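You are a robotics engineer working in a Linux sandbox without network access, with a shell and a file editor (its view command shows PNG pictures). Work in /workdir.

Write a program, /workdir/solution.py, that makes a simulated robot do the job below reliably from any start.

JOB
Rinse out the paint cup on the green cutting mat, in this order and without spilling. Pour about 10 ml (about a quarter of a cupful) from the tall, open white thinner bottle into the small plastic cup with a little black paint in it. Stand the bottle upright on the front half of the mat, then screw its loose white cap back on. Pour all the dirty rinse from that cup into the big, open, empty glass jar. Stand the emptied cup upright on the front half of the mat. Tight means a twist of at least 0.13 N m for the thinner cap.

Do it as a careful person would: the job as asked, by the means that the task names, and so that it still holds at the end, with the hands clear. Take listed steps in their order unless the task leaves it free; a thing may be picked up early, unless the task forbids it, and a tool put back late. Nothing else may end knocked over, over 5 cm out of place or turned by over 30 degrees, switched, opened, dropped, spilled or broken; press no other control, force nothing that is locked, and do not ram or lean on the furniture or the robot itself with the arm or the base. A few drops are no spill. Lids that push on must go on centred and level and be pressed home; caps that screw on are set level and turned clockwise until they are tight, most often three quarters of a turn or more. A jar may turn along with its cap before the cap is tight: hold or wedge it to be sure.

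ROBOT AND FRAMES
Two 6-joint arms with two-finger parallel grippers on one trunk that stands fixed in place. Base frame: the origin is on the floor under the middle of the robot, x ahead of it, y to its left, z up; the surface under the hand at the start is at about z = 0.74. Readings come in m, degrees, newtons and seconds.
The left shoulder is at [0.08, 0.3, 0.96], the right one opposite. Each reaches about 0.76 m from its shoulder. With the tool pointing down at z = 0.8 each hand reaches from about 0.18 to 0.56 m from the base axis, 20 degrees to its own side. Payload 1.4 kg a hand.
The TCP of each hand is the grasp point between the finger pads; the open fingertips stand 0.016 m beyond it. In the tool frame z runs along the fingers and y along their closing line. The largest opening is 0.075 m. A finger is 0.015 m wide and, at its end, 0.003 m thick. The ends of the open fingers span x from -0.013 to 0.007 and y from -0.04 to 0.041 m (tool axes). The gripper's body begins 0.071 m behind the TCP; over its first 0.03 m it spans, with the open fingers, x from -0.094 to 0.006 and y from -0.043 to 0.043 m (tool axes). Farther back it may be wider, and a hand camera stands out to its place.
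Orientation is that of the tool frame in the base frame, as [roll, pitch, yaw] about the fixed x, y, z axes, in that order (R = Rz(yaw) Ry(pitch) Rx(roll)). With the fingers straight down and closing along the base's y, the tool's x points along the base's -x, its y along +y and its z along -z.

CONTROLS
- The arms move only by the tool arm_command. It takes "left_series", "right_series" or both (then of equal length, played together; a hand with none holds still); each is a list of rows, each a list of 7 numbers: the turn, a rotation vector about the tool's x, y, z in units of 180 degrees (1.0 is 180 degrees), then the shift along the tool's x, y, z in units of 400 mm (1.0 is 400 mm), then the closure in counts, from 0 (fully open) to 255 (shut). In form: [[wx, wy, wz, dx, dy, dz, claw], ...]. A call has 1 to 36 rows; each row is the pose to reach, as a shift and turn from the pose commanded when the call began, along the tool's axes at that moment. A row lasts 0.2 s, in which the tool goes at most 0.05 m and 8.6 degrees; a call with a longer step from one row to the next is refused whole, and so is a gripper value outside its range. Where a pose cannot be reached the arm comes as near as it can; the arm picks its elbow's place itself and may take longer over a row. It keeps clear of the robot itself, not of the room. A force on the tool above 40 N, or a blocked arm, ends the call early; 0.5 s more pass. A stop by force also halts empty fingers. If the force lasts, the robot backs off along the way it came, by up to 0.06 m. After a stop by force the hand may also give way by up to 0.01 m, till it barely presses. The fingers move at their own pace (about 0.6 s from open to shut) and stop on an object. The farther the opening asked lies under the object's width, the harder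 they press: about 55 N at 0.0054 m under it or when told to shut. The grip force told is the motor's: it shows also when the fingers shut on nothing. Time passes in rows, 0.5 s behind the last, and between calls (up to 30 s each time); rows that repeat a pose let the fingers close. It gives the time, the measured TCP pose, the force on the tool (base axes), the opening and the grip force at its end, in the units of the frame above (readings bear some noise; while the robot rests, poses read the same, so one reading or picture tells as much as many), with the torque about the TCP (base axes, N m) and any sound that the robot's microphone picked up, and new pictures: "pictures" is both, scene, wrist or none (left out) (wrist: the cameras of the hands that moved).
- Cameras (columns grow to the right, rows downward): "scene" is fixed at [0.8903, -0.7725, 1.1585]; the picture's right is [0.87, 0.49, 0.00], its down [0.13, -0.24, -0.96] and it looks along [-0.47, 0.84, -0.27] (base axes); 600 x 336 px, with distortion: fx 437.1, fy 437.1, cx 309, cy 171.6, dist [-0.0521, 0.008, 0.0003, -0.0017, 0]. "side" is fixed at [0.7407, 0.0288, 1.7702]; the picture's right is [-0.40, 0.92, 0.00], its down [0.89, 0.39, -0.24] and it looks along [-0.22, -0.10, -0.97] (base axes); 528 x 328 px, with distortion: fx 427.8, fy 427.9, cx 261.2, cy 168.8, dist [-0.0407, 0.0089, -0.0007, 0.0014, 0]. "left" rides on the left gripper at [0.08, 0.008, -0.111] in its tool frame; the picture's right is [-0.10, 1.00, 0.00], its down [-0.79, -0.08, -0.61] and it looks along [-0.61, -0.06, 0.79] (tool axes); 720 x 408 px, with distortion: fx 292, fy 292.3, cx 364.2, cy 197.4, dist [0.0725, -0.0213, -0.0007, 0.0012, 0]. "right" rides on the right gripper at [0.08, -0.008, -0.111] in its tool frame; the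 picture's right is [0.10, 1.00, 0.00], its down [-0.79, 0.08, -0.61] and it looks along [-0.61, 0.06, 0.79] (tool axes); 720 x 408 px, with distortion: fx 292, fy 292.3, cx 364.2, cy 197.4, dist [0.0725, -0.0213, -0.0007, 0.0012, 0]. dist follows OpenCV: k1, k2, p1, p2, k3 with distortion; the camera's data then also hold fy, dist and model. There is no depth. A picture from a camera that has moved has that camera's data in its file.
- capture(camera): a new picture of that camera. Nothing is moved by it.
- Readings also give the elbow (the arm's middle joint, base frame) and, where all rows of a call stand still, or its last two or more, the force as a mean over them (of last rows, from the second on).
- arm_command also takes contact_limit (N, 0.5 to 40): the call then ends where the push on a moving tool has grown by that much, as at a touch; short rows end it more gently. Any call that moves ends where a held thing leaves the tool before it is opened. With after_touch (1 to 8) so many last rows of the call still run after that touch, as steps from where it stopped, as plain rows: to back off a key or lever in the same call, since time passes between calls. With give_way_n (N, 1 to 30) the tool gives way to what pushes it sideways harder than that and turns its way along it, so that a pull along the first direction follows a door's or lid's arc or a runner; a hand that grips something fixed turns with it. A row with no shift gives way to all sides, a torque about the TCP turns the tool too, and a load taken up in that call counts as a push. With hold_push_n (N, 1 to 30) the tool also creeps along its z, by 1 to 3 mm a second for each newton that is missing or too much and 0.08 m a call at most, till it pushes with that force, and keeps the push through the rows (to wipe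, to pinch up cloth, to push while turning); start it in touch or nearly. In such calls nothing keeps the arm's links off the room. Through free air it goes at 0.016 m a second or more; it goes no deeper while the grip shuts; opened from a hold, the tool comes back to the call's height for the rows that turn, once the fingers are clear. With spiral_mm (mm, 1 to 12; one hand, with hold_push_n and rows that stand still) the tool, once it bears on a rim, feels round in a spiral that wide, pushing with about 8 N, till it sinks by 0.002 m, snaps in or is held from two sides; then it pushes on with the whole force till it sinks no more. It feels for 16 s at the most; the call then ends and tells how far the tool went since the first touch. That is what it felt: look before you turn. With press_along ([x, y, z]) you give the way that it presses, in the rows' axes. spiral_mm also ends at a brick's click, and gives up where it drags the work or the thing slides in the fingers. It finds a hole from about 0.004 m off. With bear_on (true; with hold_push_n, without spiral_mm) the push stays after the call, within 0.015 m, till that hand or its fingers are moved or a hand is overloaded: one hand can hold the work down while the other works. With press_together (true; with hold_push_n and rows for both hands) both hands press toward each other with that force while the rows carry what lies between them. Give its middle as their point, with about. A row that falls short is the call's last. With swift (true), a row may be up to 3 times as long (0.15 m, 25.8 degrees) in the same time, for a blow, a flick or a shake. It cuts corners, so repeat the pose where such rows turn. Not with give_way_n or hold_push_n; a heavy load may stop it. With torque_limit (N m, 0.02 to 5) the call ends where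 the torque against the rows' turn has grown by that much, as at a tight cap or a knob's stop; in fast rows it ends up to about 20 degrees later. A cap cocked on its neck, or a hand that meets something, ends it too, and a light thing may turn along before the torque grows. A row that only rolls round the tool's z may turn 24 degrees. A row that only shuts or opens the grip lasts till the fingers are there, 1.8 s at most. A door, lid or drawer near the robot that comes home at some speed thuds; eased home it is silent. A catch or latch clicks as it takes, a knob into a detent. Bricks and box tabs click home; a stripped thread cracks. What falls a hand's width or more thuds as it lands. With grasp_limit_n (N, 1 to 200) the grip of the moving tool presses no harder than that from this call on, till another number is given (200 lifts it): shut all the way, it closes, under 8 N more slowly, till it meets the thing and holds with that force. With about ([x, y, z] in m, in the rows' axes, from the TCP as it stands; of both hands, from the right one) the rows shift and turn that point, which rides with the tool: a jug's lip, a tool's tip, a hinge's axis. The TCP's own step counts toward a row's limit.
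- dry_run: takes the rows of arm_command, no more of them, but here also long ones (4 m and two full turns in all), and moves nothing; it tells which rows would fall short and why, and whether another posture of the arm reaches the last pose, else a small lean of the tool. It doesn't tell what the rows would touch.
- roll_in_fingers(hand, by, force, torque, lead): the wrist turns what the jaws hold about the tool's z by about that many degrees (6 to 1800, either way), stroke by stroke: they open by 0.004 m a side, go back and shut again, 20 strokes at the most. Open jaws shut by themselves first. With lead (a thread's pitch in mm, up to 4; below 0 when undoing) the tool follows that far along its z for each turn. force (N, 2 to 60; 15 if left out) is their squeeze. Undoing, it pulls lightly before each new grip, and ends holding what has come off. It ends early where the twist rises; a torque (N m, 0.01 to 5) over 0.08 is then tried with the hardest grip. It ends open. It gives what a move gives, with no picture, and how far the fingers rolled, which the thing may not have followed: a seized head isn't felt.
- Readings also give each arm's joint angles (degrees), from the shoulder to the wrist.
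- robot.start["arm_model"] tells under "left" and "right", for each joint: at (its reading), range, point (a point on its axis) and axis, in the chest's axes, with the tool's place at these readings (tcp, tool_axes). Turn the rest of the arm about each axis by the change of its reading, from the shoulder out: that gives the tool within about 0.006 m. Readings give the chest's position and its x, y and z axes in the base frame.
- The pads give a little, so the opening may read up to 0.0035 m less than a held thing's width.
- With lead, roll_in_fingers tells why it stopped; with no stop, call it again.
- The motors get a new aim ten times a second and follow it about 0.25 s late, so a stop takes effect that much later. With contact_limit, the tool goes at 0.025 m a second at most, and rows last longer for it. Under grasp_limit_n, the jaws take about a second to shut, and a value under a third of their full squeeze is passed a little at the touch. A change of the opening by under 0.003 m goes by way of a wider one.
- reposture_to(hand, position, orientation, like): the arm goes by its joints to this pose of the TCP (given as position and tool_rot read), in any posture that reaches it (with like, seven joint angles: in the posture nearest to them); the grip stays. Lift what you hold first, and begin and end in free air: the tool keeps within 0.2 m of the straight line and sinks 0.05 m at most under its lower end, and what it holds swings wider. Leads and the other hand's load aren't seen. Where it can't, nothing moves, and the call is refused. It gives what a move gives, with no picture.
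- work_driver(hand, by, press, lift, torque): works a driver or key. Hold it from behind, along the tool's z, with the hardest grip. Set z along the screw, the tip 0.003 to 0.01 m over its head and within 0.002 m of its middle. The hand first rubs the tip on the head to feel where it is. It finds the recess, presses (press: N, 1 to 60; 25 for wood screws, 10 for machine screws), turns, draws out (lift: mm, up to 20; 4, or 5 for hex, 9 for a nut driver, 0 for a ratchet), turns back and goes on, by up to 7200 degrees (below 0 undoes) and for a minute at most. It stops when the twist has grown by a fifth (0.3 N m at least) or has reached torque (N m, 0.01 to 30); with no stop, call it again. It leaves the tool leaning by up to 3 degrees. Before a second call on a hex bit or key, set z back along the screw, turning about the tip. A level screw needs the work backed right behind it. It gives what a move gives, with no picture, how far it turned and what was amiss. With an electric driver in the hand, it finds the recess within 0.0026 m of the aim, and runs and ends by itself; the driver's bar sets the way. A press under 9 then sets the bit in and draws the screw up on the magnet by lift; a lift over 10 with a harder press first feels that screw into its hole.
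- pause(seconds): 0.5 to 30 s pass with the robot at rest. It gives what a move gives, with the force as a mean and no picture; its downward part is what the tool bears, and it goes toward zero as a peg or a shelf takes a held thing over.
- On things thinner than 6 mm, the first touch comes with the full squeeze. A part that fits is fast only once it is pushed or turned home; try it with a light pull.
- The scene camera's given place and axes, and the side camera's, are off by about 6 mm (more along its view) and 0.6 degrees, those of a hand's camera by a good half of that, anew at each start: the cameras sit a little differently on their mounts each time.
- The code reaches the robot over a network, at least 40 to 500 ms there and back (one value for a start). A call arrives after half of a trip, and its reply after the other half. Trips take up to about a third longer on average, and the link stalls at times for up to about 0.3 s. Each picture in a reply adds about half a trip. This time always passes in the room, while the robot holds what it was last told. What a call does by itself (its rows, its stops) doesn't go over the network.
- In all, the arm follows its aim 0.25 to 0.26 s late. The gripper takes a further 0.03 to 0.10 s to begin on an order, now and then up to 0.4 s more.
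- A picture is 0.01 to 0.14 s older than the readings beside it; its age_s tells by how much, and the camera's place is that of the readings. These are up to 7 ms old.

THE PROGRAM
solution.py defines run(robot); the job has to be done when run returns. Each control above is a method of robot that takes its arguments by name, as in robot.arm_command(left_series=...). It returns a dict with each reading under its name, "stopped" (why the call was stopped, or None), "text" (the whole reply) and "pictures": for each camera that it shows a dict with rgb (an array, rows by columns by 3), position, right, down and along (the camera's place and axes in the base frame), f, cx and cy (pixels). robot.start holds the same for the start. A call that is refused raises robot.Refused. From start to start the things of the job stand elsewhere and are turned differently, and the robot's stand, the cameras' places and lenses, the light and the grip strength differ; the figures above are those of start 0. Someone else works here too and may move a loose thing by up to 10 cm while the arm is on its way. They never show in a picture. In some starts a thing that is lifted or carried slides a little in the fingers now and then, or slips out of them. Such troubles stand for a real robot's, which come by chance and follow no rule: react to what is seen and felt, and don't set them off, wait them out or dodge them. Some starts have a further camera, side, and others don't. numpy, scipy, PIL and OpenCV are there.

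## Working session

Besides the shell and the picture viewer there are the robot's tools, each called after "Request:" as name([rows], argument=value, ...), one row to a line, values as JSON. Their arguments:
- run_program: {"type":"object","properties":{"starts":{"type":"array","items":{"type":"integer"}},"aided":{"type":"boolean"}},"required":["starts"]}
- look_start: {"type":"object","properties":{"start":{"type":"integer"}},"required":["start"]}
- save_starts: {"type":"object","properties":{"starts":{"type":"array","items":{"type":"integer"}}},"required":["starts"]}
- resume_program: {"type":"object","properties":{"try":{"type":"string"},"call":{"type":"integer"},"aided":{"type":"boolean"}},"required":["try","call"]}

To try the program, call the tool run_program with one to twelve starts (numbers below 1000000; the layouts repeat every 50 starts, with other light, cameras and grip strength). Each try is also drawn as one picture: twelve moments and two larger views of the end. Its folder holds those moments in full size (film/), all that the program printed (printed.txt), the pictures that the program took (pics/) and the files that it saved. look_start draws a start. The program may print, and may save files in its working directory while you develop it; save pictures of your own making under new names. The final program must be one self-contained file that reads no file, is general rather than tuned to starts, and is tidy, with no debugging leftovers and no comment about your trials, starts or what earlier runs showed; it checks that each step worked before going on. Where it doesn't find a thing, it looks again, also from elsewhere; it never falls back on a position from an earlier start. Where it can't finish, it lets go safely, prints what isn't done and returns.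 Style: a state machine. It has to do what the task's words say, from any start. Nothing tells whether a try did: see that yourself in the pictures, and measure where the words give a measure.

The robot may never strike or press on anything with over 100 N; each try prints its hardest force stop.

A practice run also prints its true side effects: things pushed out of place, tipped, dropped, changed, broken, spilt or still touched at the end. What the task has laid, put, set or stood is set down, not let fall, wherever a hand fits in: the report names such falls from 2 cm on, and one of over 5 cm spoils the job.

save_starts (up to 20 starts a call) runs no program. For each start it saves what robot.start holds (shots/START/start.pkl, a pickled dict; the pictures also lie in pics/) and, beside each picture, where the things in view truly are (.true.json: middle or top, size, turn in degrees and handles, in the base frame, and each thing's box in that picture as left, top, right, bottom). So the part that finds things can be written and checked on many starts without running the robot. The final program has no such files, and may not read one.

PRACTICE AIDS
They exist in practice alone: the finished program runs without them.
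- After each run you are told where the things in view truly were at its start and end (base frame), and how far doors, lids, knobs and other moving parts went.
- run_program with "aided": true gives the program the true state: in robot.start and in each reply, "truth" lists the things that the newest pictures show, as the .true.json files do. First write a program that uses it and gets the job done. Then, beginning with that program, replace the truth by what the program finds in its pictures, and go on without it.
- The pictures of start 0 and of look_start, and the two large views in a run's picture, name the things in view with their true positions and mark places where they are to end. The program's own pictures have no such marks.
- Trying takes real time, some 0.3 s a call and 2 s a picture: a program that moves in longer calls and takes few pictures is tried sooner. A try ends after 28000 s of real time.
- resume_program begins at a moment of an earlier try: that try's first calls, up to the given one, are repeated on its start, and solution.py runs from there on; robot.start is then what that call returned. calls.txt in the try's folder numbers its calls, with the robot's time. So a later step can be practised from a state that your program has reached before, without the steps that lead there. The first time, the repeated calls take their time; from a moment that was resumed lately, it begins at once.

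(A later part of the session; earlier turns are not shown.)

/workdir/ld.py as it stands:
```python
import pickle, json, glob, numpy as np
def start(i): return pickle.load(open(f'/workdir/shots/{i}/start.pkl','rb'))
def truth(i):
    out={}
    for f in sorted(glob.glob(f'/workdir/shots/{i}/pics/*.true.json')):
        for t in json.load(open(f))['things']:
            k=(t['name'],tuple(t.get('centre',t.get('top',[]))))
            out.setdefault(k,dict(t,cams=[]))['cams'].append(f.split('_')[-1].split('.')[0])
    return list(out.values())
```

```bash
cd /workdir; python3 -c "
from ld import *
for i in range(50):
    s=start(i); T=truth(i)
    o=[]
    for n in ['thinner bottle','paint cup','waste jar','thinner cap','pipette','airbrush cup lid','cotton wad']:
        t=[t for t in T if t['name']==n]
        o.append(n.split()[-1][:3]+str(t[0]['centre'][:2]) if t else '-')
    m=[t for t in T if t['name']=='green cutting mat'][0]
    print(i,' '.join(o),m['top'],m['yaw'],m['size'],'side' in s['pictures'])
for i in range(50):
    s=start(i); T=truth(i)
    print(i,[(t['name'][-3:],t['size'],t['tilt']) for t in T if t['name'] in ['thinner bottle','paint cup','waste jar','thinner cap']], s['pictures']['scene']['position'], s['pictures']['side']['position'] if 'side' in s['pictures'] else None)
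"
```

```text
0 bot[0.692, -0.011] cup[0.568, 0.123] jar[0.512, -0.113] - pip[0.585, -0.143] lid[0.514, 0.098] wad[0.675, -0.256] [0.59, -0.1, 0.742] -90.0 [0.5, 0.22] True
1 bot[0.659, -0.004] cup[0.52, 0.081] jar[0.46, -0.202] - pip[0.535, -0.143] lid[0.464, 0.098] wad[0.625, -0.256] [0.54, -0.1, 0.742] -90.0 [0.5, 0.22] True
2 bot[0.647, -0.013] cup[0.521, 0.072] jar[0.44, -0.138] - pip[0.535, -0.143] lid[0.464, 0.098] wad[0.625, -0.256] [0.54, -0.1, 0.742] -90.0 [0.5, 0.22] True
3 bot[0.655, 0.035] cup[0.525, 0.152] jar[0.452, -0.038] - pip[0.535, -0.093] lid[0.464, 0.148] wad[0.625, -0.206] [0.54, -0.05, 0.742] -90.0 [0.5, 0.22] True
4 bot[0.627, -0.011] cup[0.52, 0.113] jar[0.459, -0.201] - pip[0.535, -0.143] lid[0.464, 0.098] wad[0.625, -0.256] [0.54, -0.1, 0.742] -90.0 [0.5, 0.22] True
5 bot[0.65, -0.066] cup[0.523, 0.063] jar[0.462, -0.211] cap[0.59, -0.14] pip[0.535, -0.193] - wad[0.625, -0.306] [0.54, -0.15, 0.742] -90.0 [0.5, 0.22] True
6 bot[0.644, -0.006] cup[0.521, 0.072] jar[0.468, -0.131] - pip[0.535, -0.143] lid[0.464, 0.098] wad[0.625, -0.256] [0.54, -0.1, 0.742] -90.0 [0.5, 0.22] True
7 bot[0.702, -0.059] cup[0.57, 0.061] jar[0.499, -0.17] cap[0.64, -0.14] pip[0.585, -0.193] lid[0.514, 0.048] wad[0.675, -0.306] [0.59, -0.15, 0.742] -90.0 [0.5, 0.22] True
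8 bot[0.586, -0.002] cup[0.468, 0.126] jar[0.407, -0.123] - pip[0.485, -0.143] lid[0.414, 0.098] wad[0.575, -0.256] [0.49, -0.1, 0.742] -90.0 [0.5, 0.22] True
9 bot[0.635, -0.005] cup[0.524, 0.118] jar[0.45, -0.139] - pip[0.535, -0.143] lid[0.464, 0.098] wad[0.625, -0.256] [0.54, -0.1, 0.742] -90.0 [0.5, 0.22] True
10 bot[0.596, 0.003] cup[0.471, 0.072] jar[0.414, -0.207] - pip[0.485, -0.143] lid[0.414, 0.098] wad[0.575, -0.256] [0.49, -0.1, 0.742] -90.0 [0.5, 0.22] True
11 bot[0.687, 0.001] cup[0.571, 0.072] jar[0.511, -0.12] - pip[0.585, -0.143] lid[0.514, 0.098] wad[0.675, -0.256] [0.59, -0.1, 0.742] -90.0 [0.5, 0.22] True
12 bot[0.652, -0.07] cup[0.528, 0.018] jar[0.468, -0.199] cap[0.59, -0.14] pip[0.535, -0.193] - wad[0.625, -0.306] [0.54, -0.15, 0.742] -90.0 [0.5, 0.22] True
13 bot[0.577, -0.017] cup[0.467, 0.097] jar[0.403, -0.224] - pip[0.485, -0.143] lid[0.414, 0.098] wad[0.575, -0.256] [0.49, -0.1, 0.742] -90.0 [0.5, 0.22] True
14 bot[0.576, -0.002] cup[0.478, 0.124] jar[0.39, 0.005] - pip[0.485, -0.143] lid[0.414, 0.098] wad[0.575, -0.256] [0.49, -0.1, 0.742] -90.0 [0.5, 0.22] True
15 bot[0.625, 0.049] cup[0.528, 0.141] jar[0.458, -0.118] - pip[0.535, -0.093] lid[0.464, 0.148] wad[0.625, -0.206] [0.54, -0.05, 0.742] -90.0 [0.5, 0.22] True
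16 bot[0.633, -0.008] cup[0.521, 0.072] jar[0.473, -0.22] - pip[0.535, -0.143] lid[0.464, 0.098] wad[0.625, -0.256] [0.54, -0.1, 0.742] -90.0 [0.5, 0.22] True
17 bot[0.582, -0.023] cup[0.474, 0.103] jar[0.397, -0.142] - pip[0.485, -0.143] lid[0.414, 0.098] wad[0.575, -0.256] [0.49, -0.1, 0.742] -90.0 [0.5, 0.22] True
18 bot[0.628, -0.029] cup[0.521, 0.072] jar[0.466, -0.132] - pip[0.535, -0.143] lid[0.464, 0.098] wad[0.625, -0.256] [0.54, -0.1, 0.742] -90.0 [0.5, 0.22] True
19 bot[0.654, -0.085] cup[0.521, 0.022] jar[0.45, -0.239] cap[0.59, -0.14] pip[0.535, -0.193] - wad[0.625, -0.306] [0.54, -0.15, 0.742] -90.0 [0.5, 0.22] True
20 bot[0.578, -0.064] cup[0.454, 0.1] jar[0.398, -0.294] cap[0.54, -0.14] pip[0.485, -0.193] - wad[0.575, -0.306] [0.49, -0.15, 0.742] -90.0 [0.5, 0.22] False
21 bot[0.593, -0.017] cup[0.472, 0.148] jar[0.395, -0.145] - pip[0.485, -0.143] lid[0.414, 0.098] wad[0.575, -0.256] [0.49, -0.1, 0.742] -90.0 [0.5, 0.22] True
22 bot[0.643, -0.017] cup[0.516, 0.135] jar[0.442, -0.193] - pip[0.535, -0.143] lid[0.464, 0.098] wad[0.625, -0.256] [0.54, -0.1, 0.742] -90.0 [0.5, 0.22] True
23 bot[0.689, -0.003] cup[0.571, 0.072] jar[0.503, -0.117] - pip[0.585, -0.143] lid[0.514, 0.098] wad[0.675, -0.256] [0.59, -0.1, 0.742] -90.0 [0.5, 0.22] True
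24 bot[0.603, 0.029] cup[0.478, 0.197] jar[0.395, -0.111] - pip[0.485, -0.093] lid[0.414, 0.148] wad[0.575, -0.206] [0.49, -0.05, 0.742] -90.0 [0.5, 0.22] True
25 bot[0.651, -0.006] cup[0.516, 0.158] jar[0.462, -0.192] - pip[0.535, -0.143] lid[0.464, 0.098] wad[0.625, -0.256] [0.54, -0.1, 0.742] -90.0 [0.5, 0.22] True
26 bot[0.66, 0.039] cup[0.528, 0.14] jar[0.445, -0.098] - pip[0.535, -0.093] lid[0.464, 0.148] wad[0.625, -0.206] [0.54, -0.05, 0.742] -90.0 [0.5, 0.22] True
27 bot[0.677, 0.038] cup[0.58, 0.154] jar[0.508, -0.118] - pip[0.585, -0.093] lid[0.514, 0.148] - [0.59, -0.05, 0.742] -90.0 [0.5, 0.22] True
28 bot[0.607, -0.002] cup[0.479, 0.093] jar[0.405, -0.212] - pip[0.485, -0.143] lid[0.414, 0.098] wad[0.575, -0.256] [0.49, -0.1, 0.742] -90.0 [0.5, 0.22] True
29 bot[0.708, 0.014] cup[0.573, 0.15] jar[0.508, -0.174] - pip[0.585, -0.093] lid[0.514, 0.148] - [0.59, -0.05, 0.742] -90.0 [0.5, 0.22] True
30 bot[0.641, -0.007] cup[0.513, 0.081] jar[0.46, -0.135] - pip[0.535, -0.143] lid[0.464, 0.098] wad[0.625, -0.256] [0.54, -0.1, 0.742] -90.0 [0.5, 0.22] True
31 bot[0.634, -0.002] cup[0.529, 0.125] jar[0.442, -0.019] - pip[0.535, -0.143] lid[0.464, 0.098] wad[0.625, -0.256] [0.54, -0.1, 0.742] -90.0 [0.5, 0.22] True
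32 bot[0.643, -0.017] cup[0.521, 0.072] jar[0.459, -0.134] - pip[0.535, -0.143] lid[0.464, 0.098] wad[0.625, -0.256] [0.54, -0.1, 0.742] -90.0 [0.5, 0.22] True
33 bot[0.649, -0.014] cup[0.523, 0.141] jar[0.447, -0.165] - pip[0.535, -0.143] lid[0.464, 0.098] wad[0.625, -0.256] [0.54, -0.1, 0.742] -90.0 [0.5, 0.22] True
34 bot[0.651, 0.001] cup[0.519, 0.144] jar[0.437, -0.133] - pip[0.535, -0.143] lid[0.464, 0.098] wad[0.625, -0.256] [0.54, -0.1, 0.742] -90.0 [0.5, 0.22] True
35 bot[0.693, -0.006] cup[0.571, 0.072] jar[0.509, -0.103] - pip[0.585, -0.143] lid[0.514, 0.098] wad[0.675, -0.256] [0.59, -0.1, 0.742] -90.0 [0.5, 0.22] True
36 bot[0.697, -0.057] cup[0.57, 0.084] jar[0.503, -0.226] cap[0.64, -0.14] pip[0.585, -0.193] lid[0.514, 0.048] wad[0.675, -0.306] [0.59, -0.15, 0.742] -90.0 [0.5, 0.22] True
37 bot[0.66, -0.014] cup[0.521, 0.106] jar[0.442, -0.206] - pip[0.535, -0.143] lid[0.464, 0.098] wad[0.625, -0.256] [0.54, -0.1, 0.742] -90.0 [0.5, 0.22] True
38 bot[0.643, 0.033] cup[0.515, 0.137] jar[0.454, -0.196] - pip[0.535, -0.093] lid[0.464, 0.148] wad[0.625, -0.206] [0.54, -0.05, 0.742] -90.0 [0.5, 0.22] True
39 bot[0.644, -0.052] cup[0.52, 0.084] jar[0.455, -0.138] cap[0.59, -0.14] pip[0.535, -0.193] - wad[0.625, -0.306] [0.54, -0.15, 0.742] -90.0 [0.5, 0.22] True
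40 bot[0.644, 0.04] cup[0.522, 0.17] jar[0.45, -0.108] - pip[0.535, -0.093] lid[0.464, 0.148] wad[0.625, -0.206] [0.54, -0.05, 0.742] -90.0 [0.5, 0.22] True
41 bot[0.652, -0.068] cup[0.519, 0.053] jar[0.437, -0.19] cap[0.59, -0.14] pip[0.535, -0.193] - wad[0.625, -0.306] [0.54, -0.15, 0.742] -90.0 [0.5, 0.22] True
42 bot[0.651, -0.007] cup[0.521, 0.072] jar[0.462, -0.147] - pip[0.535, -0.143] lid[0.464, 0.098] wad[0.625, -0.256] [0.54, -0.1, 0.742] -90.0 [0.5, 0.22] True
43 bot[0.576, 0.049] cup[0.473, 0.179] jar[0.4, -0.095] - pip[0.485, -0.093] lid[0.414, 0.148] wad[0.575, -0.206] [0.49, -0.05, 0.742] -90.0 [0.5, 0.22] True
44 bot[0.606, 0.001] cup[0.477, 0.148] jar[0.395, -0.107] - pip[0.485, -0.143] lid[0.414, 0.098] wad[0.575, -0.256] [0.49, -0.1, 0.742] -90.0 [0.5, 0.22] True
45 bot[0.575, -0.006] cup[0.475, 0.079] jar[0.407, -0.218] - pip[0.485, -0.143] lid[0.414, 0.098] wad[0.575, -0.256] [0.49, -0.1, 0.742] -90.0 [0.5, 0.22] True
46 bot[0.602, -0.06] cup[0.47, 0.078] jar[0.391, -0.157] cap[0.54, -0.14] pip[0.485, -0.193] - wad[0.575, -0.306] [0.49, -0.15, 0.742] -90.0 [0.5, 0.22] True
47 bot[0.638, 0.002] cup[0.521, 0.072] jar[0.459, -0.212] - pip[0.535, -0.143] lid[0.464, 0.098] wad[0.625, -0.256] [0.54, -0.1, 0.742] -90.0 [0.5, 0.22] True
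48 bot[0.643, -0.067] cup[0.526, 0.067] jar[0.454, -0.22] cap[0.59, -0.14] pip[0.535, -0.193] - wad[0.625, -0.306] [0.54, -0.15, 0.742] -90.0 [0.5, 0.22] True
49 bot[0.605, -0.033] cup[0.475, 0.095] jar[0.424, -0.169] - pip[0.485, -0.143] lid[0.414, 0.098] wad[0.575, -0.256] [0.49, -0.1, 0.742] -90.0 [0.5, 0.22] True
0 [('tle', [0.061, 0.06, 0.178], 0), ('cup', [0.044, 0.043, 0.038], 0), ('jar', [0.068, 0.068, 0.092], 0)] [ 0.8903 -0.7725  1.1585] [0.7407 0.0288 1.7702]
1 [('tle', [0.061, 0.06, 0.178], 0), ('cup', [0.044, 0.043, 0.038], 0), ('jar', [0.068, 0.068, 0.092], 0)] [0.7583 0.75   1.1943] [0.6806 0.0509 1.7718]
2 [('tle', [0.061, 0.06, 0.178], 0), ('cup', [0.044, 0.043, 0.038], 0), ('jar', [0.068, 0.068, 0.092], 0)] [0.7589 0.7269 1.197 ] [ 0.7041 -0.0026  1.7339]
3 [('tle', [0.061, 0.06, 0.178], 0), ('cup', [0.044, 0.043, 0.038], 0), ('jar', [0.068, 0.068, 0.092], 0)] [ 0.6493 -0.7937  1.0947] [0.6968 0.0383 1.7132]
4 [('tle', [0.061, 0.06, 0.178], 0), ('cup', [0.044, 0.043, 0.038], 0), ('jar', [0.068, 0.068, 0.092], 0)] [ 0.9172 -0.7241  1.1683] [ 0.7046 -0.0163  1.7701]
5 [('tle', [0.061, 0.06, 0.178], 0), ('cup', [0.044, 0.043, 0.038], 0), ('jar', [0.068, 0.068, 0.092], 0), ('cap', [0.03, 0.03, 0.016], 0)] [0.0312 0.7028 1.1224] [ 0.7741 -0.1052  2.1314]
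6 [('tle', [0.061, 0.06, 0.178], 0), ('cup', [0.044, 0.043, 0.038], 0), ('jar', [0.068, 0.068, 0.092], 0)] [ 0.6949 -0.8451  1.0916] [ 0.3781 -0.1774  1.7869]
7 [('tle', [0.061, 0.06, 0.178], 0), ('cup', [0.044, 0.043, 0.038], 0), ('jar', [0.068, 0.068, 0.092], 0), ('cap', [0.03, 0.03, 0.016], 0)] [ 0.5619 -0.905   1.1585] [ 0.7672 -0.0031  1.7842]
8 [('tle', [0.061, 0.06, 0.178], 0), ('cup', [0.044, 0.043, 0.038], 0), ('jar', [0.068, 0.068, 0.092], 0)] [-0.0103  0.7151  1.0851] [0.239  0.2145 1.7541]
9 [('tle', [0.061, 0.06, 0.178], 0), ('cup', [0.044, 0.043, 0.038], 0), ('jar', [0.068, 0.068, 0.092], 0)] [ 0.6866 -0.8494  1.0851] [ 0.7364 -0.0694  2.1217]
10 [('tle', [0.061, 0.06, 0.178], 0), ('cup', [0.044, 0.043, 0.038], 0), ('jar', [0.068, 0.068, 0.092], 0)] [0.6958 0.7241 1.2736] [ 0.6854 -0.0168  1.7597]
11 [('tle', [0.061, 0.06, 0.178], 0), ('cup', [0.044, 0.043, 0.038], 0), ('jar', [0.068, 0.068, 0.092], 0)] [ 0.5416 -0.8766  1.1053] [ 0.7775 -0.0498  2.1238]
12 [('tle', [0.061, 0.06, 0.178], 0), ('cup', [0.044, 0.043, 0.038], 0), ('jar', [0.068, 0.068, 0.092], 0), ('cap', [0.03, 0.03, 0.016], 0)] [-1.0000e-03  6.7340e-01  1.1383e+00] [ 0.6887 -0.046   2.1504]
13 [('tle', [0.061, 0.06, 0.178], 0), ('cup', [0.044, 0.043, 0.038], 0), ('jar', [0.068, 0.068, 0.092], 0)] [-0.5376  1.2075  1.4212] [0.5765 0.0273 2.1446]
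14 [('tle', [0.061, 0.06, 0.178], 0), ('cup', [0.044, 0.043, 0.038], 0), ('jar', [0.068, 0.068, 0.092], 0)] [ 0.7557 -0.7904  1.0883] [0.628  0.0511 1.7405]
15 [('tle', [0.061, 0.06, 0.178], 0), ('cup', [0.044, 0.043, 0.038], 0), ('jar', [0.068, 0.068, 0.092], 0)] [ 0.7934 -0.7315  1.2122] [0.7538 0.0232 2.0978]
16 [('tle', [0.061, 0.06, 0.178], 0), ('cup', [0.044, 0.043, 0.038], 0), ('jar', [0.068, 0.068, 0.092], 0)] [ 0.6771 -0.8116  1.2346] [0.6935 0.0142 2.1326]
17 [('tle', [0.061, 0.06, 0.178], 0), ('cup', [0.044, 0.043, 0.038], 0), ('jar', [0.068, 0.068, 0.092], 0)] [0.059  0.0394 1.7342] [ 0.3418 -0.352   2.1111]
18 [('tle', [0.061, 0.06, 0.178], 0), ('cup', [0.044, 0.043, 0.038], 0), ('jar', [0.068, 0.068, 0.092], 0)] [ 0.752  -0.7801  1.2509] [ 0.1476 -0.1922  1.7381]
19 [('tle', [0.061, 0.06, 0.178], 0), ('cup', [0.044, 0.043, 0.038], 0), ('jar', [0.068, 0.068, 0.092], 0), ('cap', [0.03, 0.03, 0.016], 0)] [0.8828 0.6815 1.2038] [ 6.4740e-01 -1.4000e-03  2.1565e+00]
20 [('tle', [0.061, 0.06, 0.178], 0), ('cup', [0.044, 0.043, 0.038], 0), ('jar', [0.068, 0.068, 0.092], 0), ('cap', [0.03, 0.03, 0.016], 0)] [0.3003 0.1285 1.8017] None
21 [('tle', [0.061, 0.06, 0.178], 0), ('cup', [0.044, 0.043, 0.038], 0), ('jar', [0.068, 0.068, 0.092], 0)] [0.6646 0.7234 1.2864] [ 0.6351 -0.0765  1.7709]
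22 [('tle', [0.061, 0.06, 0.178], 0), ('cup', [0.044, 0.043, 0.038], 0), ('jar', [0.068, 0.068, 0.092], 0)] [0.6566 0.7707 1.2082] [ 0.6695 -0.0171  2.1337]
23 [('tle', [0.061, 0.06, 0.178], 0), ('cup', [0.044, 0.043, 0.038], 0), ('jar', [0.068, 0.068, 0.092], 0)] [ 0.6863 -0.8492  1.0713] [ 0.4387 -0.178   1.753 ]
24 [('tle', [0.061, 0.06, 0.178], 0), ('cup', [0.044, 0.043, 0.038], 0), ('jar', [0.068, 0.068, 0.092], 0)] [0.7252 0.729  1.2236] [0.5382 0.0684 2.124 ]
25 [('tle', [0.061, 0.06, 0.178], 0), ('cup', [0.044, 0.043, 0.038], 0), ('jar', [0.068, 0.068, 0.092], 0)] [0.8436 0.7096 1.1941] [0.6074 0.031  2.1431]
26 [('tle', [0.061, 0.06, 0.178], 0), ('cup', [0.044, 0.043, 0.038], 0), ('jar', [0.068, 0.068, 0.092], 0)] [ 0.9088 -0.6908  1.1428] [0.7446 0.022  1.7327]
27 [('tle', [0.061, 0.06, 0.178], 0), ('cup', [0.044, 0.043, 0.038], 0), ('jar', [0.068, 0.068, 0.092], 0)] [ 0.6679 -0.8191  1.1051] [0.6825 0.06   2.1251]
28 [('tle', [0.061, 0.06, 0.178], 0), ('cup', [0.044, 0.043, 0.038], 0), ('jar', [0.068, 0.068, 0.092], 0)] [0.7903 0.678  1.2789] [0.6572 0.0983 2.1222]
29 [('tle', [0.061, 0.06, 0.178], 0), ('cup', [0.044, 0.043, 0.038], 0), ('jar', [0.068, 0.068, 0.092], 0)] [0.6067 0.8203 1.1343] [0.7082 0.0869 2.1151]
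30 [('tle', [0.061, 0.06, 0.178], 0), ('cup', [0.044, 0.043, 0.038], 0), ('jar', [0.068, 0.068, 0.092], 0)] [ 0.7409 -0.7843  1.2504] [0.6982 0.0163 1.771 ]
31 [('tle', [0.061, 0.06, 0.178], 0), ('cup', [0.044, 0.043, 0.038], 0), ('jar', [0.068, 0.068, 0.092], 0)] [ 0.8216 -0.7696  1.1361] [0.6992 0.0494 1.735 ]
32 [('tle', [0.061, 0.06, 0.178], 0), ('cup', [0.044, 0.043, 0.038], 0), ('jar', [0.068, 0.068, 0.092], 0)] [ 0.8128 -0.7508  1.2543] [0.6837 0.0173 1.7728]
33 [('tle', [0.061, 0.06, 0.178], 0), ('cup', [0.044, 0.043, 0.038], 0), ('jar', [0.068, 0.068, 0.092], 0)] [0.8401 0.7358 1.0377] [0.3324 0.2702 1.7064]
34 [('tle', [0.061, 0.06, 0.178], 0), ('cup', [0.044, 0.043, 0.038], 0), ('jar', [0.068, 0.068, 0.092], 0)] [ 0.7671 -0.7715  1.2014] [0.3235 0.0838 1.749 ]
35 [('tle', [0.061, 0.06, 0.178], 0), ('cup', [0.044, 0.043, 0.038], 0), ('jar', [0.068, 0.068, 0.092], 0)] [ 0.4943 -0.8587  1.1744] [ 0.4914 -0.1418  1.7946]
36 [('tle', [0.061, 0.06, 0.178], 0), ('cup', [0.044, 0.043, 0.038], 0), ('jar', [0.068, 0.068, 0.092], 0), ('cap', [0.03, 0.03, 0.016], 0)] [0.6949 1.1262 1.2822] [ 0.6768 -0.0036  2.1622]
37 [('tle', [0.061, 0.06, 0.178], 0), ('cup', [0.044, 0.043, 0.038], 0), ('jar', [0.068, 0.068, 0.092], 0)] [0.8946 0.66   1.1906] [ 0.397  -0.0603  1.7632]
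38 [('tle', [0.061, 0.06, 0.178], 0), ('cup', [0.044, 0.043, 0.038], 0), ('jar', [0.068, 0.068, 0.092], 0)] [ 0.8268 -1.0346  1.4187] [0.7161 0.0631 2.1032]
39 [('tle', [0.061, 0.06, 0.178], 0), ('cup', [0.044, 0.043, 0.038], 0), ('jar', [0.068, 0.068, 0.092], 0), ('cap', [0.03, 0.03, 0.016], 0)] [ 0.7181 -0.8572  1.199 ] [ 0.7408 -0.1084  2.14  ]
40 [('tle', [0.061, 0.06, 0.178], 0), ('cup', [0.044, 0.043, 0.038], 0), ('jar', [0.068, 0.068, 0.092], 0)] [0.657  0.7512 1.2694] [0.704  0.081  1.7432]
41 [('tle', [0.061, 0.06, 0.178], 0), ('cup', [0.044, 0.043, 0.038], 0), ('jar', [0.068, 0.068, 0.092], 0), ('cap', [0.03, 0.03, 0.016], 0)] [0.0019 0.6761 1.0458] [ 0.769  -0.1029  2.097 ]
42 [('tle', [0.061, 0.06, 0.178], 0), ('cup', [0.044, 0.043, 0.038], 0), ('jar', [0.068, 0.068, 0.092], 0)] [0.8843 1.0837 1.2035] [0.1907 0.1647 1.7344]
43 [('tle', [0.061, 0.06, 0.178], 0), ('cup', [0.044, 0.043, 0.038], 0), ('jar', [0.068, 0.068, 0.092], 0)] [0.1695 0.2437 2.0908] [ 0.4844 -0.2246  1.7546]
44 [('tle', [0.061, 0.06, 0.178], 0), ('cup', [0.044, 0.043, 0.038], 0), ('jar', [0.068, 0.068, 0.092], 0)] [0.812  0.6468 1.2584] [ 0.6987 -0.026   1.7188]
45 [('tle', [0.061, 0.06, 0.178], 0), ('cup', [0.044, 0.043, 0.038], 0), ('jar', [0.068, 0.068, 0.092], 0)] [0.5834 1.1679 1.137 ] [0.6413 0.0126 2.1337]
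46 [('tle', [0.061, 0.06, 0.178], 0), ('cup', [0.044, 0.043, 0.038], 0), ('jar', [0.068, 0.068, 0.092], 0), ('cap', [0.03, 0.03, 0.016], 0)] [-0.0455 -0.7597  1.1361] [ 0.6519 -0.0377  1.756 ]
47 [('tle', [0.061, 0.06, 0.178], 0), ('cup', [0.044, 0.043, 0.038], 0), ('jar', [0.068, 0.068, 0.092], 0)] [0.6433 0.7836 1.1951] [0.5764 0.0663 2.1452]
48 [('tle', [0.061, 0.06, 0.178], 0), ('cup', [0.044, 0.043, 0.038], 0), ('jar', [0.068, 0.068, 0.092], 0), ('cap', [0.03, 0.03, 0.016], 0)] [0.8257 0.6862 1.2759] [ 0.7069 -0.0706  2.1484]
49 [('tle', [0.061, 0.06, 0.178], 0), ('cup', [0.044, 0.043, 0.038], 0), ('jar', [0.068, 0.068, 0.092], 0)] [0.0312 0.7254 1.1325] [0.1223 0.1217 1.7379]
```

```bash
cd /workdir; mkdir -p v; cat > mont.py <<'E'
import sys, cv2, numpy as np
from ld import *
def mont(ims, cols, name):
    h=max(i.shape[0] for i in ims); w=max(i.shape[1] for i in ims)
    rows=(len(ims)+cols-1)//cols
    o=np.zeros((rows*h,cols*w,3),np.uint8)
    for k,i in enumerate(ims):
        if i.ndim==2: i=np.dstack([i]*3)
        o[k//cols*h:k//cols*h+i.shape[0],k%cols*w:k%cols*w+i.shape[1]]=i
    cv2.imwrite(name,o[...,::-1])
def proj(c,P):
    P=np.atleast_2d(P)-np.array(c['position'])
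    R=np.array([c['right'],c['down'],c['along']])
    q=P@R.T
    x=q[:,0]/q[:,2]; y=q[:,1]/q[:,2]
    k1,k2,p1,p2,k3=c['dist']; r=x*x+y*y; g=1+k1*r+k2*r*r+k3*r**3
    return np.c_[c['f']*(x*g+2*p1*x*y+p2*(r+2*x*x))+c['cx'], c['fy']*(y*g+p1*(r+2*y*y)+2*p2*x*y)+c['cy']]
E
python3 -c "
from mont import *
s=start(0)
mont([cv2.resize(s['pictures'][c]['rgb'],None,fx=1.4,fy=1.4,interpolation=cv2.INTER_CUBIC) for c in ['scene','side','left','right']],2,'v/a.png')
ims=[]
for i in range(12):
    s=start(i); ims.append(s['pictures']['scene']['rgb'])
mont(ims,3,'v/b.png')
ims=[]
for i in range(12):
    s=start(i); ims.append(s['pictures']['side']['rgb'])
mont(ims,3,'v/c.png')
for i in range(50):
    s=start(i); print(i,[(c,p['rgb'].shape[:2],p['f'],p['model'],p['dist'][0]) for c,p in s['pictures'].items()])
"
```

```text
0 [('scene', (336, 600), 437.1, 'radial', np.float64(-0.0521)), ('right', (408, 720), 292.0, 'radial', np.float64(0.0725)), ('left', (408, 720), 292.0, 'radial', np.float64(0.0725)), ('side', (328, 528), 427.8, 'radial', np.float64(-0.0407))]
1 [('scene', (336, 600), 437.1, 'radial', np.float64(-0.0521)), ('right', (408, 720), 292.0, 'radial', np.float64(0.0725)), ('left', (408, 720), 292.0, 'radial', np.float64(0.0725)), ('side', (328, 528), 427.8, 'radial', np.float64(-0.0407))]
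2 [('scene', (336, 600), 437.1, 'radial', np.float64(-0.0521)), ('right', (408, 720), 292.0, 'radial', np.float64(0.0725)), ('left', (408, 720), 292.0, 'radial', np.float64(0.0725)), ('side', (328, 528), 427.8, 'radial', np.float64(-0.0407))]
3 [('scene', (336, 600), 437.1, 'radial', np.float64(-0.0521)), ('right', (408, 720), 292.0, 'radial', np.float64(0.0725)), ('left', (408, 720), 292.0, 'radial', np.float64(0.0725)), ('side', (328, 528), 427.8, 'radial', np.float64(-0.0407))]
4 [('scene', (336, 600), 437.1, 'radial', np.float64(-0.0521)), ('right', (408, 720), 292.0, 'radial', np.float64(0.0725)), ('left', (408, 720), 292.0, 'radial', np.float64(0.0725)), ('side', (328, 528), 427.8, 'radial', np.float64(-0.0407))]
5 [('scene', (336, 600), 437.1, 'radial', np.float64(-0.0521)), ('right', (408, 720), 292.0, 'radial', np.float64(0.0725)), ('left', (408, 720), 292.0, 'radial', np.float64(0.0725)), ('side', (328, 528), 427.8, 'radial', np.float64(-0.0407))]
6 [('scene', (336, 600), 437.1, 'radial', np.float64(-0.0521)), ('right', (408, 720), 292.0, 'radial', np.float64(0.0725)), ('left', (408, 720), 292.0, 'radial', np.float64(0.0725)), ('side', (328, 528), 427.8, 'radial', np.float64(-0.0407))]
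7 [('scene', (336, 600), 437.1, 'radial', np.float64(-0.0521)), ('right', (408, 720), 292.0, 'radial', np.float64(0.0725)), ('left', (408, 720), 292.0, 'radial', np.float64(0.0725)), ('side', (328, 528), 427.8, 'radial', np.float64(-0.0407))]
8 [('scene', (336, 600), 437.1, 'radial', np.float64(-0.0521)), ('right', (408, 720), 292.0, 'radial', np.float64(0.0725)), ('left', (408, 720), 292.0, 'radial', np.float64(0.0725)), ('side', (328, 528), 402.7, 'radial', np.float64(-0.0407))]
9 [('scene', (336, 600), 437.1, 'radial', np.float64(-0.0521)), ('right', (408, 720), 292.0, 'radial', np.float64(0.0725)), ('left', (408, 720), 292.0, 'radial', np.float64(0.0725)), ('side', (328, 528), 427.8, 'radial', np.float64(-0.0407))]
10 [('scene', (336, 600), 437.1, 'radial', np.float64(-0.0521)), ('right', (408, 720), 292.0, 'radial', np.float64(0.0725)), ('left', (408, 720), 292.0, 'radial', np.float64(0.0725)), ('side', (328, 528), 409.6, 'radial', np.float64(-0.0407))]
11 [('scene', (336, 600), 437.1, 'radial', np.float64(-0.0521)), ('right', (408, 720), 292.0, 'radial', np.float64(0.0725)), ('left', (408, 720), 292.0, 'radial', np.float64(0.0725)), ('side', (328, 528), 427.8, 'radial', np.float64(-0.0407))]
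12 [('scene', (336, 600), 437.1, 'radial', np.float64(-0.0521)), ('right', (408, 720), 292.0, 'radial', np.float64(0.0725)), ('left', (408, 720), 292.0, 'radial', np.float64(0.0725)), ('side', (328, 528), 427.8, 'radial', np.float64(-0.0407))]
13 [('scene', (336, 600), 437.1, 'radial', np.float64(-0.0521)), ('right', (408, 720), 292.0, 'radial', np.float64(0.0725)), ('left', (408, 720), 292.0, 'radial', np.float64(0.0725)), ('side', (328, 528), 427.8, 'radial', np.float64(-0.0407))]
14 [('scene', (336, 600), 437.1, 'radial', np.float64(-0.0521)), ('right', (408, 720), 292.0, 'radial', np.float64(0.0725)), ('left', (408, 720), 292.0, 'radial', np.float64(0.0725)), ('side', (328, 528), 427.8, 'radial', np.float64(-0.0407))]
15 [('scene', (336, 600), 437.1, 'radial', np.float64(-0.0521)), ('right', (408, 720), 292.0, 'radial', np.float64(0.0725)), ('left', (408, 720), 292.0, 'radial', np.float64(0.0725)), ('side', (328, 528), 427.8, 'radial', np.float64(-0.0407))]
16 [('scene', (336, 600), 437.1, 'radial', np.float64(-0.0521)), ('right', (408, 720), 292.0, 'radial', np.float64(0.0725)), ('left', (408, 720), 292.0, 'radial', np.float64(0.0725)), ('side', (328, 528), 427.8, 'radial', np.float64(-0.0407))]
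17 [('scene', (336, 600), 437.1, 'radial', np.float64(-0.0521)), ('right', (408, 720), 292.0, 'radial', np.float64(0.0725)), ('left', (408, 720), 292.0, 'radial', np.float64(0.0725)), ('side', (328, 528), 427.8, 'radial', np.float64(-0.0407))]
18 [('scene', (336, 600), 437.1, 'radial', np.float64(-0.0521)), ('right', (408, 720), 292.0, 'radial', np.float64(0.0725)), ('left', (408, 720), 292.0, 'radial', np.float64(0.0725)), ('side', (328, 528), 427.8, 'radial', np.float64(-0.0407))]
19 [('scene', (336, 600), 437.1, 'radial', np.float64(-0.0521)), ('right', (408, 720), 292.0, 'radial', np.float64(0.0725)), ('left', (408, 720), 292.0, 'radial', np.float64(0.0725)), ('side', (328, 528), 427.8, 'radial', np.float64(-0.0407))]
20 [('scene', (336, 600), 307.7, 'radial', np.float64(-0.0521)), ('right', (408, 720), 292.0, 'radial', np.float64(0.0725)), ('left', (408, 720), 292.0, 'radial', np.float64(0.0725))]
21 [('scene', (336, 600), 437.1, 'radial', np.float64(-0.0521)), ('right', (408, 720), 292.0, 'radial', np.float64(0.0725)), ('left', (408, 720), 292.0, 'radial', np.float64(0.0725)), ('side', (328, 528), 427.8, 'radial', np.float64(-0.0407))]
22 [('scene', (336, 600), 437.1, 'radial', np.float64(-0.0521)), ('right', (408, 720), 292.0, 'radial', np.float64(0.0725)), ('left', (408, 720), 292.0, 'radial', np.float64(0.0725)), ('side', (328, 528), 427.8, 'radial', np.float64(-0.0407))]
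23 [('scene', (336, 600), 437.1, 'radial', np.float64(-0.0521)), ('right', (408, 720), 292.0, 'radial', np.float64(0.0725)), ('left', (408, 720), 292.0, 'radial', np.float64(0.0725)), ('side', (328, 528), 427.8, 'radial', np.float64(-0.0407))]
24 [('scene', (336, 600), 437.1, 'radial', np.float64(-0.0521)), ('right', (408, 720), 292.0, 'radial', np.float64(0.0725)), ('left', (408, 720), 292.0, 'radial', np.float64(0.0725)), ('side', (328, 528), 427.8, 'radial', np.float64(-0.0407))]
25 [('scene', (336, 600), 437.1, 'radial', np.float64(-0.0521)), ('right', (408, 720), 292.0, 'radial', np.float64(0.0725)), ('left', (408, 720), 292.0, 'radial', np.float64(0.0725)), ('side', (328, 528), 427.8, 'radial', np.float64(-0.0407))]
26 [('scene', (336, 600), 437.1, 'radial', np.float64(-0.0521)), ('right', (408, 720), 292.0, 'radial', np.float64(0.0725)), ('left', (408, 720), 292.0, 'radial', np.float64(0.0725)), ('side', (328, 528), 393.8, 'radial', np.float64(-0.0407))]
27 [('scene', (336, 600), 437.1, 'radial', np.float64(-0.0521)), ('right', (408, 720), 292.0, 'radial', np.float64(0.0725)), ('left', (408, 720), 292.0, 'radial', np.float64(0.0725)), ('side', (328, 528), 427.8, 'radial', np.float64(-0.0407))]
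28 [('scene', (336, 600), 437.1, 'radial', np.float64(-0.0521)), ('right', (408, 720), 292.0, 'radial', np.float64(0.0725)), ('left', (408, 720), 292.0, 'radial', np.float64(0.0725)), ('side', (328, 528), 427.8, 'radial', np.float64(-0.0407))]
29 [('scene', (336, 600), 437.1, 'radial', np.float64(-0.0521)), ('right', (408, 720), 292.0, 'radial', np.float64(0.0725)), ('left', (408, 720), 292.0, 'radial', np.float64(0.0725)), ('side', (328, 528), 427.8, 'radial', np.float64(-0.0407))]
30 [('scene', (336, 600), 437.1, 'radial', np.float64(-0.0521)), ('right', (408, 720), 292.0, 'radial', np.float64(0.0725)), ('left', (408, 720), 292.0, 'radial', np.float64(0.0725)), ('side', (328, 528), 427.8, 'radial', np.float64(-0.0407))]
31 [('scene', (336, 600), 437.1, 'radial', np.float64(-0.0521)), ('right', (408, 720), 292.0, 'radial', np.float64(0.0725)), ('left', (408, 720), 292.0, 'radial', np.float64(0.0725)), ('side', (328, 528), 427.8, 'radial', np.float64(-0.0407))]
32 [('scene', (336, 600), 437.1, 'radial', np.float64(-0.0521)), ('right', (408, 720), 292.0, 'radial', np.float64(0.0725)), ('left', (408, 720), 292.0, 'radial', np.float64(0.0725)), ('side', (328, 528), 427.8, 'radial', np.float64(-0.0407))]
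33 [('scene', (336, 600), 437.1, 'radial', np.float64(-0.0521)), ('right', (408, 720), 292.0, 'radial', np.float64(0.0725)), ('left', (408, 720), 292.0, 'radial', np.float64(0.0725)), ('side', (328, 528), 427.8, 'radial', np.float64(-0.0407))]
34 [('scene', (336, 600), 437.1, 'radial', np.float64(-0.0521)), ('right', (408, 720), 292.0, 'radial', np.float64(0.0725)), ('left', (408, 720), 292.0, 'radial', np.float64(0.0725)), ('side', (328, 528), 395.2, 'radial', np.float64(-0.0407))]
35 [('scene', (336, 600), 437.1, 'radial', np.float64(-0.0521)), ('right', (408, 720), 292.0, 'radial', np.float64(0.0725)), ('left', (408, 720), 292.0, 'radial', np.float64(0.0725)), ('side', (328, 528), 370.4, 'radial', np.float64(-0.0407))]
36 [('scene', (336, 600), 437.1, 'radial', np.float64(-0.0521)), ('right', (408, 720), 292.0, 'radial', np.float64(0.0725)), ('left', (408, 720), 292.0, 'radial', np.float64(0.0725)), ('side', (328, 528), 427.8, 'radial', np.float64(-0.0407))]
37 [('scene', (336, 600), 437.1, 'radial', np.float64(-0.0521)), ('right', (408, 720), 292.0, 'radial', np.float64(0.0725)), ('left', (408, 720), 292.0, 'radial', np.float64(0.0725)), ('side', (328, 528), 419.3, 'radial', np.float64(-0.0407))]
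38 [('scene', (336, 600), 437.1, 'radial', np.float64(-0.0521)), ('right', (408, 720), 292.0, 'radial', np.float64(0.0725)), ('left', (408, 720), 292.0, 'radial', np.float64(0.0725)), ('side', (328, 528), 427.8, 'radial', np.float64(-0.0407))]
39 [('scene', (336, 600), 437.1, 'radial', np.float64(-0.0521)), ('right', (408, 720), 292.0, 'radial', np.float64(0.0725)), ('left', (408, 720), 292.0, 'radial', np.float64(0.0725)), ('side', (328, 528), 427.8, 'radial', np.float64(-0.0407))]
40 [('scene', (336, 600), 437.1, 'radial', np.float64(-0.0521)), ('right', (408, 720), 292.0, 'radial', np.float64(0.0725)), ('left', (408, 720), 292.0, 'radial', np.float64(0.0725)), ('side', (328, 528), 427.8, 'radial', np.float64(-0.0407))]
41 [('scene', (336, 600), 437.1, 'radial', np.float64(-0.0521)), ('right', (408, 720), 292.0, 'radial', np.float64(0.0725)), ('left', (408, 720), 292.0, 'radial', np.float64(0.0725)), ('side', (328, 528), 427.8, 'radial', np.float64(-0.0407))]
42 [('scene', (336, 600), 437.1, 'radial', np.float64(-0.0521)), ('right', (408, 720), 292.0, 'radial', np.float64(0.0725)), ('left', (408, 720), 292.0, 'radial', np.float64(0.0725)), ('side', (328, 528), 427.8, 'radial', np.float64(-0.0407))]
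43 [('scene', (336, 600), 437.1, 'radial', np.float64(-0.0521)), ('right', (408, 720), 292.0, 'radial', np.float64(0.0725)), ('left', (408, 720), 292.0, 'radial', np.float64(0.0725)), ('side', (328, 528), 354.9, 'radial', np.float64(-0.0407))]
44 [('scene', (336, 600), 437.1, 'radial', np.float64(-0.0521)), ('right', (408, 720), 292.0, 'radial', np.float64(0.0725)), ('left', (408, 720), 292.0, 'radial', np.float64(0.0725)), ('side', (328, 528), 427.8, 'radial', np.float64(-0.0407))]
45 [('scene', (336, 600), 437.1, 'radial', np.float64(-0.0521)), ('right', (408, 720), 292.0, 'radial', np.float64(0.0725)), ('left', (408, 720), 292.0, 'radial', np.float64(0.0725)), ('side', (328, 528), 427.8, 'radial', np.float64(-0.0407))]
46 [('scene', (336, 600), 437.1, 'radial', np.float64(-0.0521)), ('right', (408, 720), 292.0, 'radial', np.float64(0.0725)), ('left', (408, 720), 292.0, 'radial', np.float64(0.0725)), ('side', (328, 528), 427.8, 'radial', np.float64(-0.0407))]
47 [('scene', (336, 600), 437.1, 'radial', np.float64(-0.0521)), ('right', (408, 720), 292.0, 'radial', np.float64(0.0725)), ('left', (408, 720), 292.0, 'radial', np.float64(0.0725)), ('side', (328, 528), 427.8, 'radial', np.float64(-0.0407))]
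48 [('scene', (336, 600), 437.1, 'radial', np.float64(-0.0521)), ('right', (408, 720), 292.0, 'radial', np.float64(0.0725)), ('left', (408, 720), 292.0, 'radial', np.float64(0.0725)), ('side', (328, 528), 427.8, 'radial', np.float64(-0.0407))]
49 [('scene', (336, 600), 437.1, 'radial', np.float64(-0.0521)), ('right', (408, 720), 292.0, 'radial', np.float64(0.0725)), ('left', (408, 720), 292.0, 'radial', np.float64(0.0725)), ('side', (328, 528), 427.8, 'radial', np.float64(-0.0407))]
```

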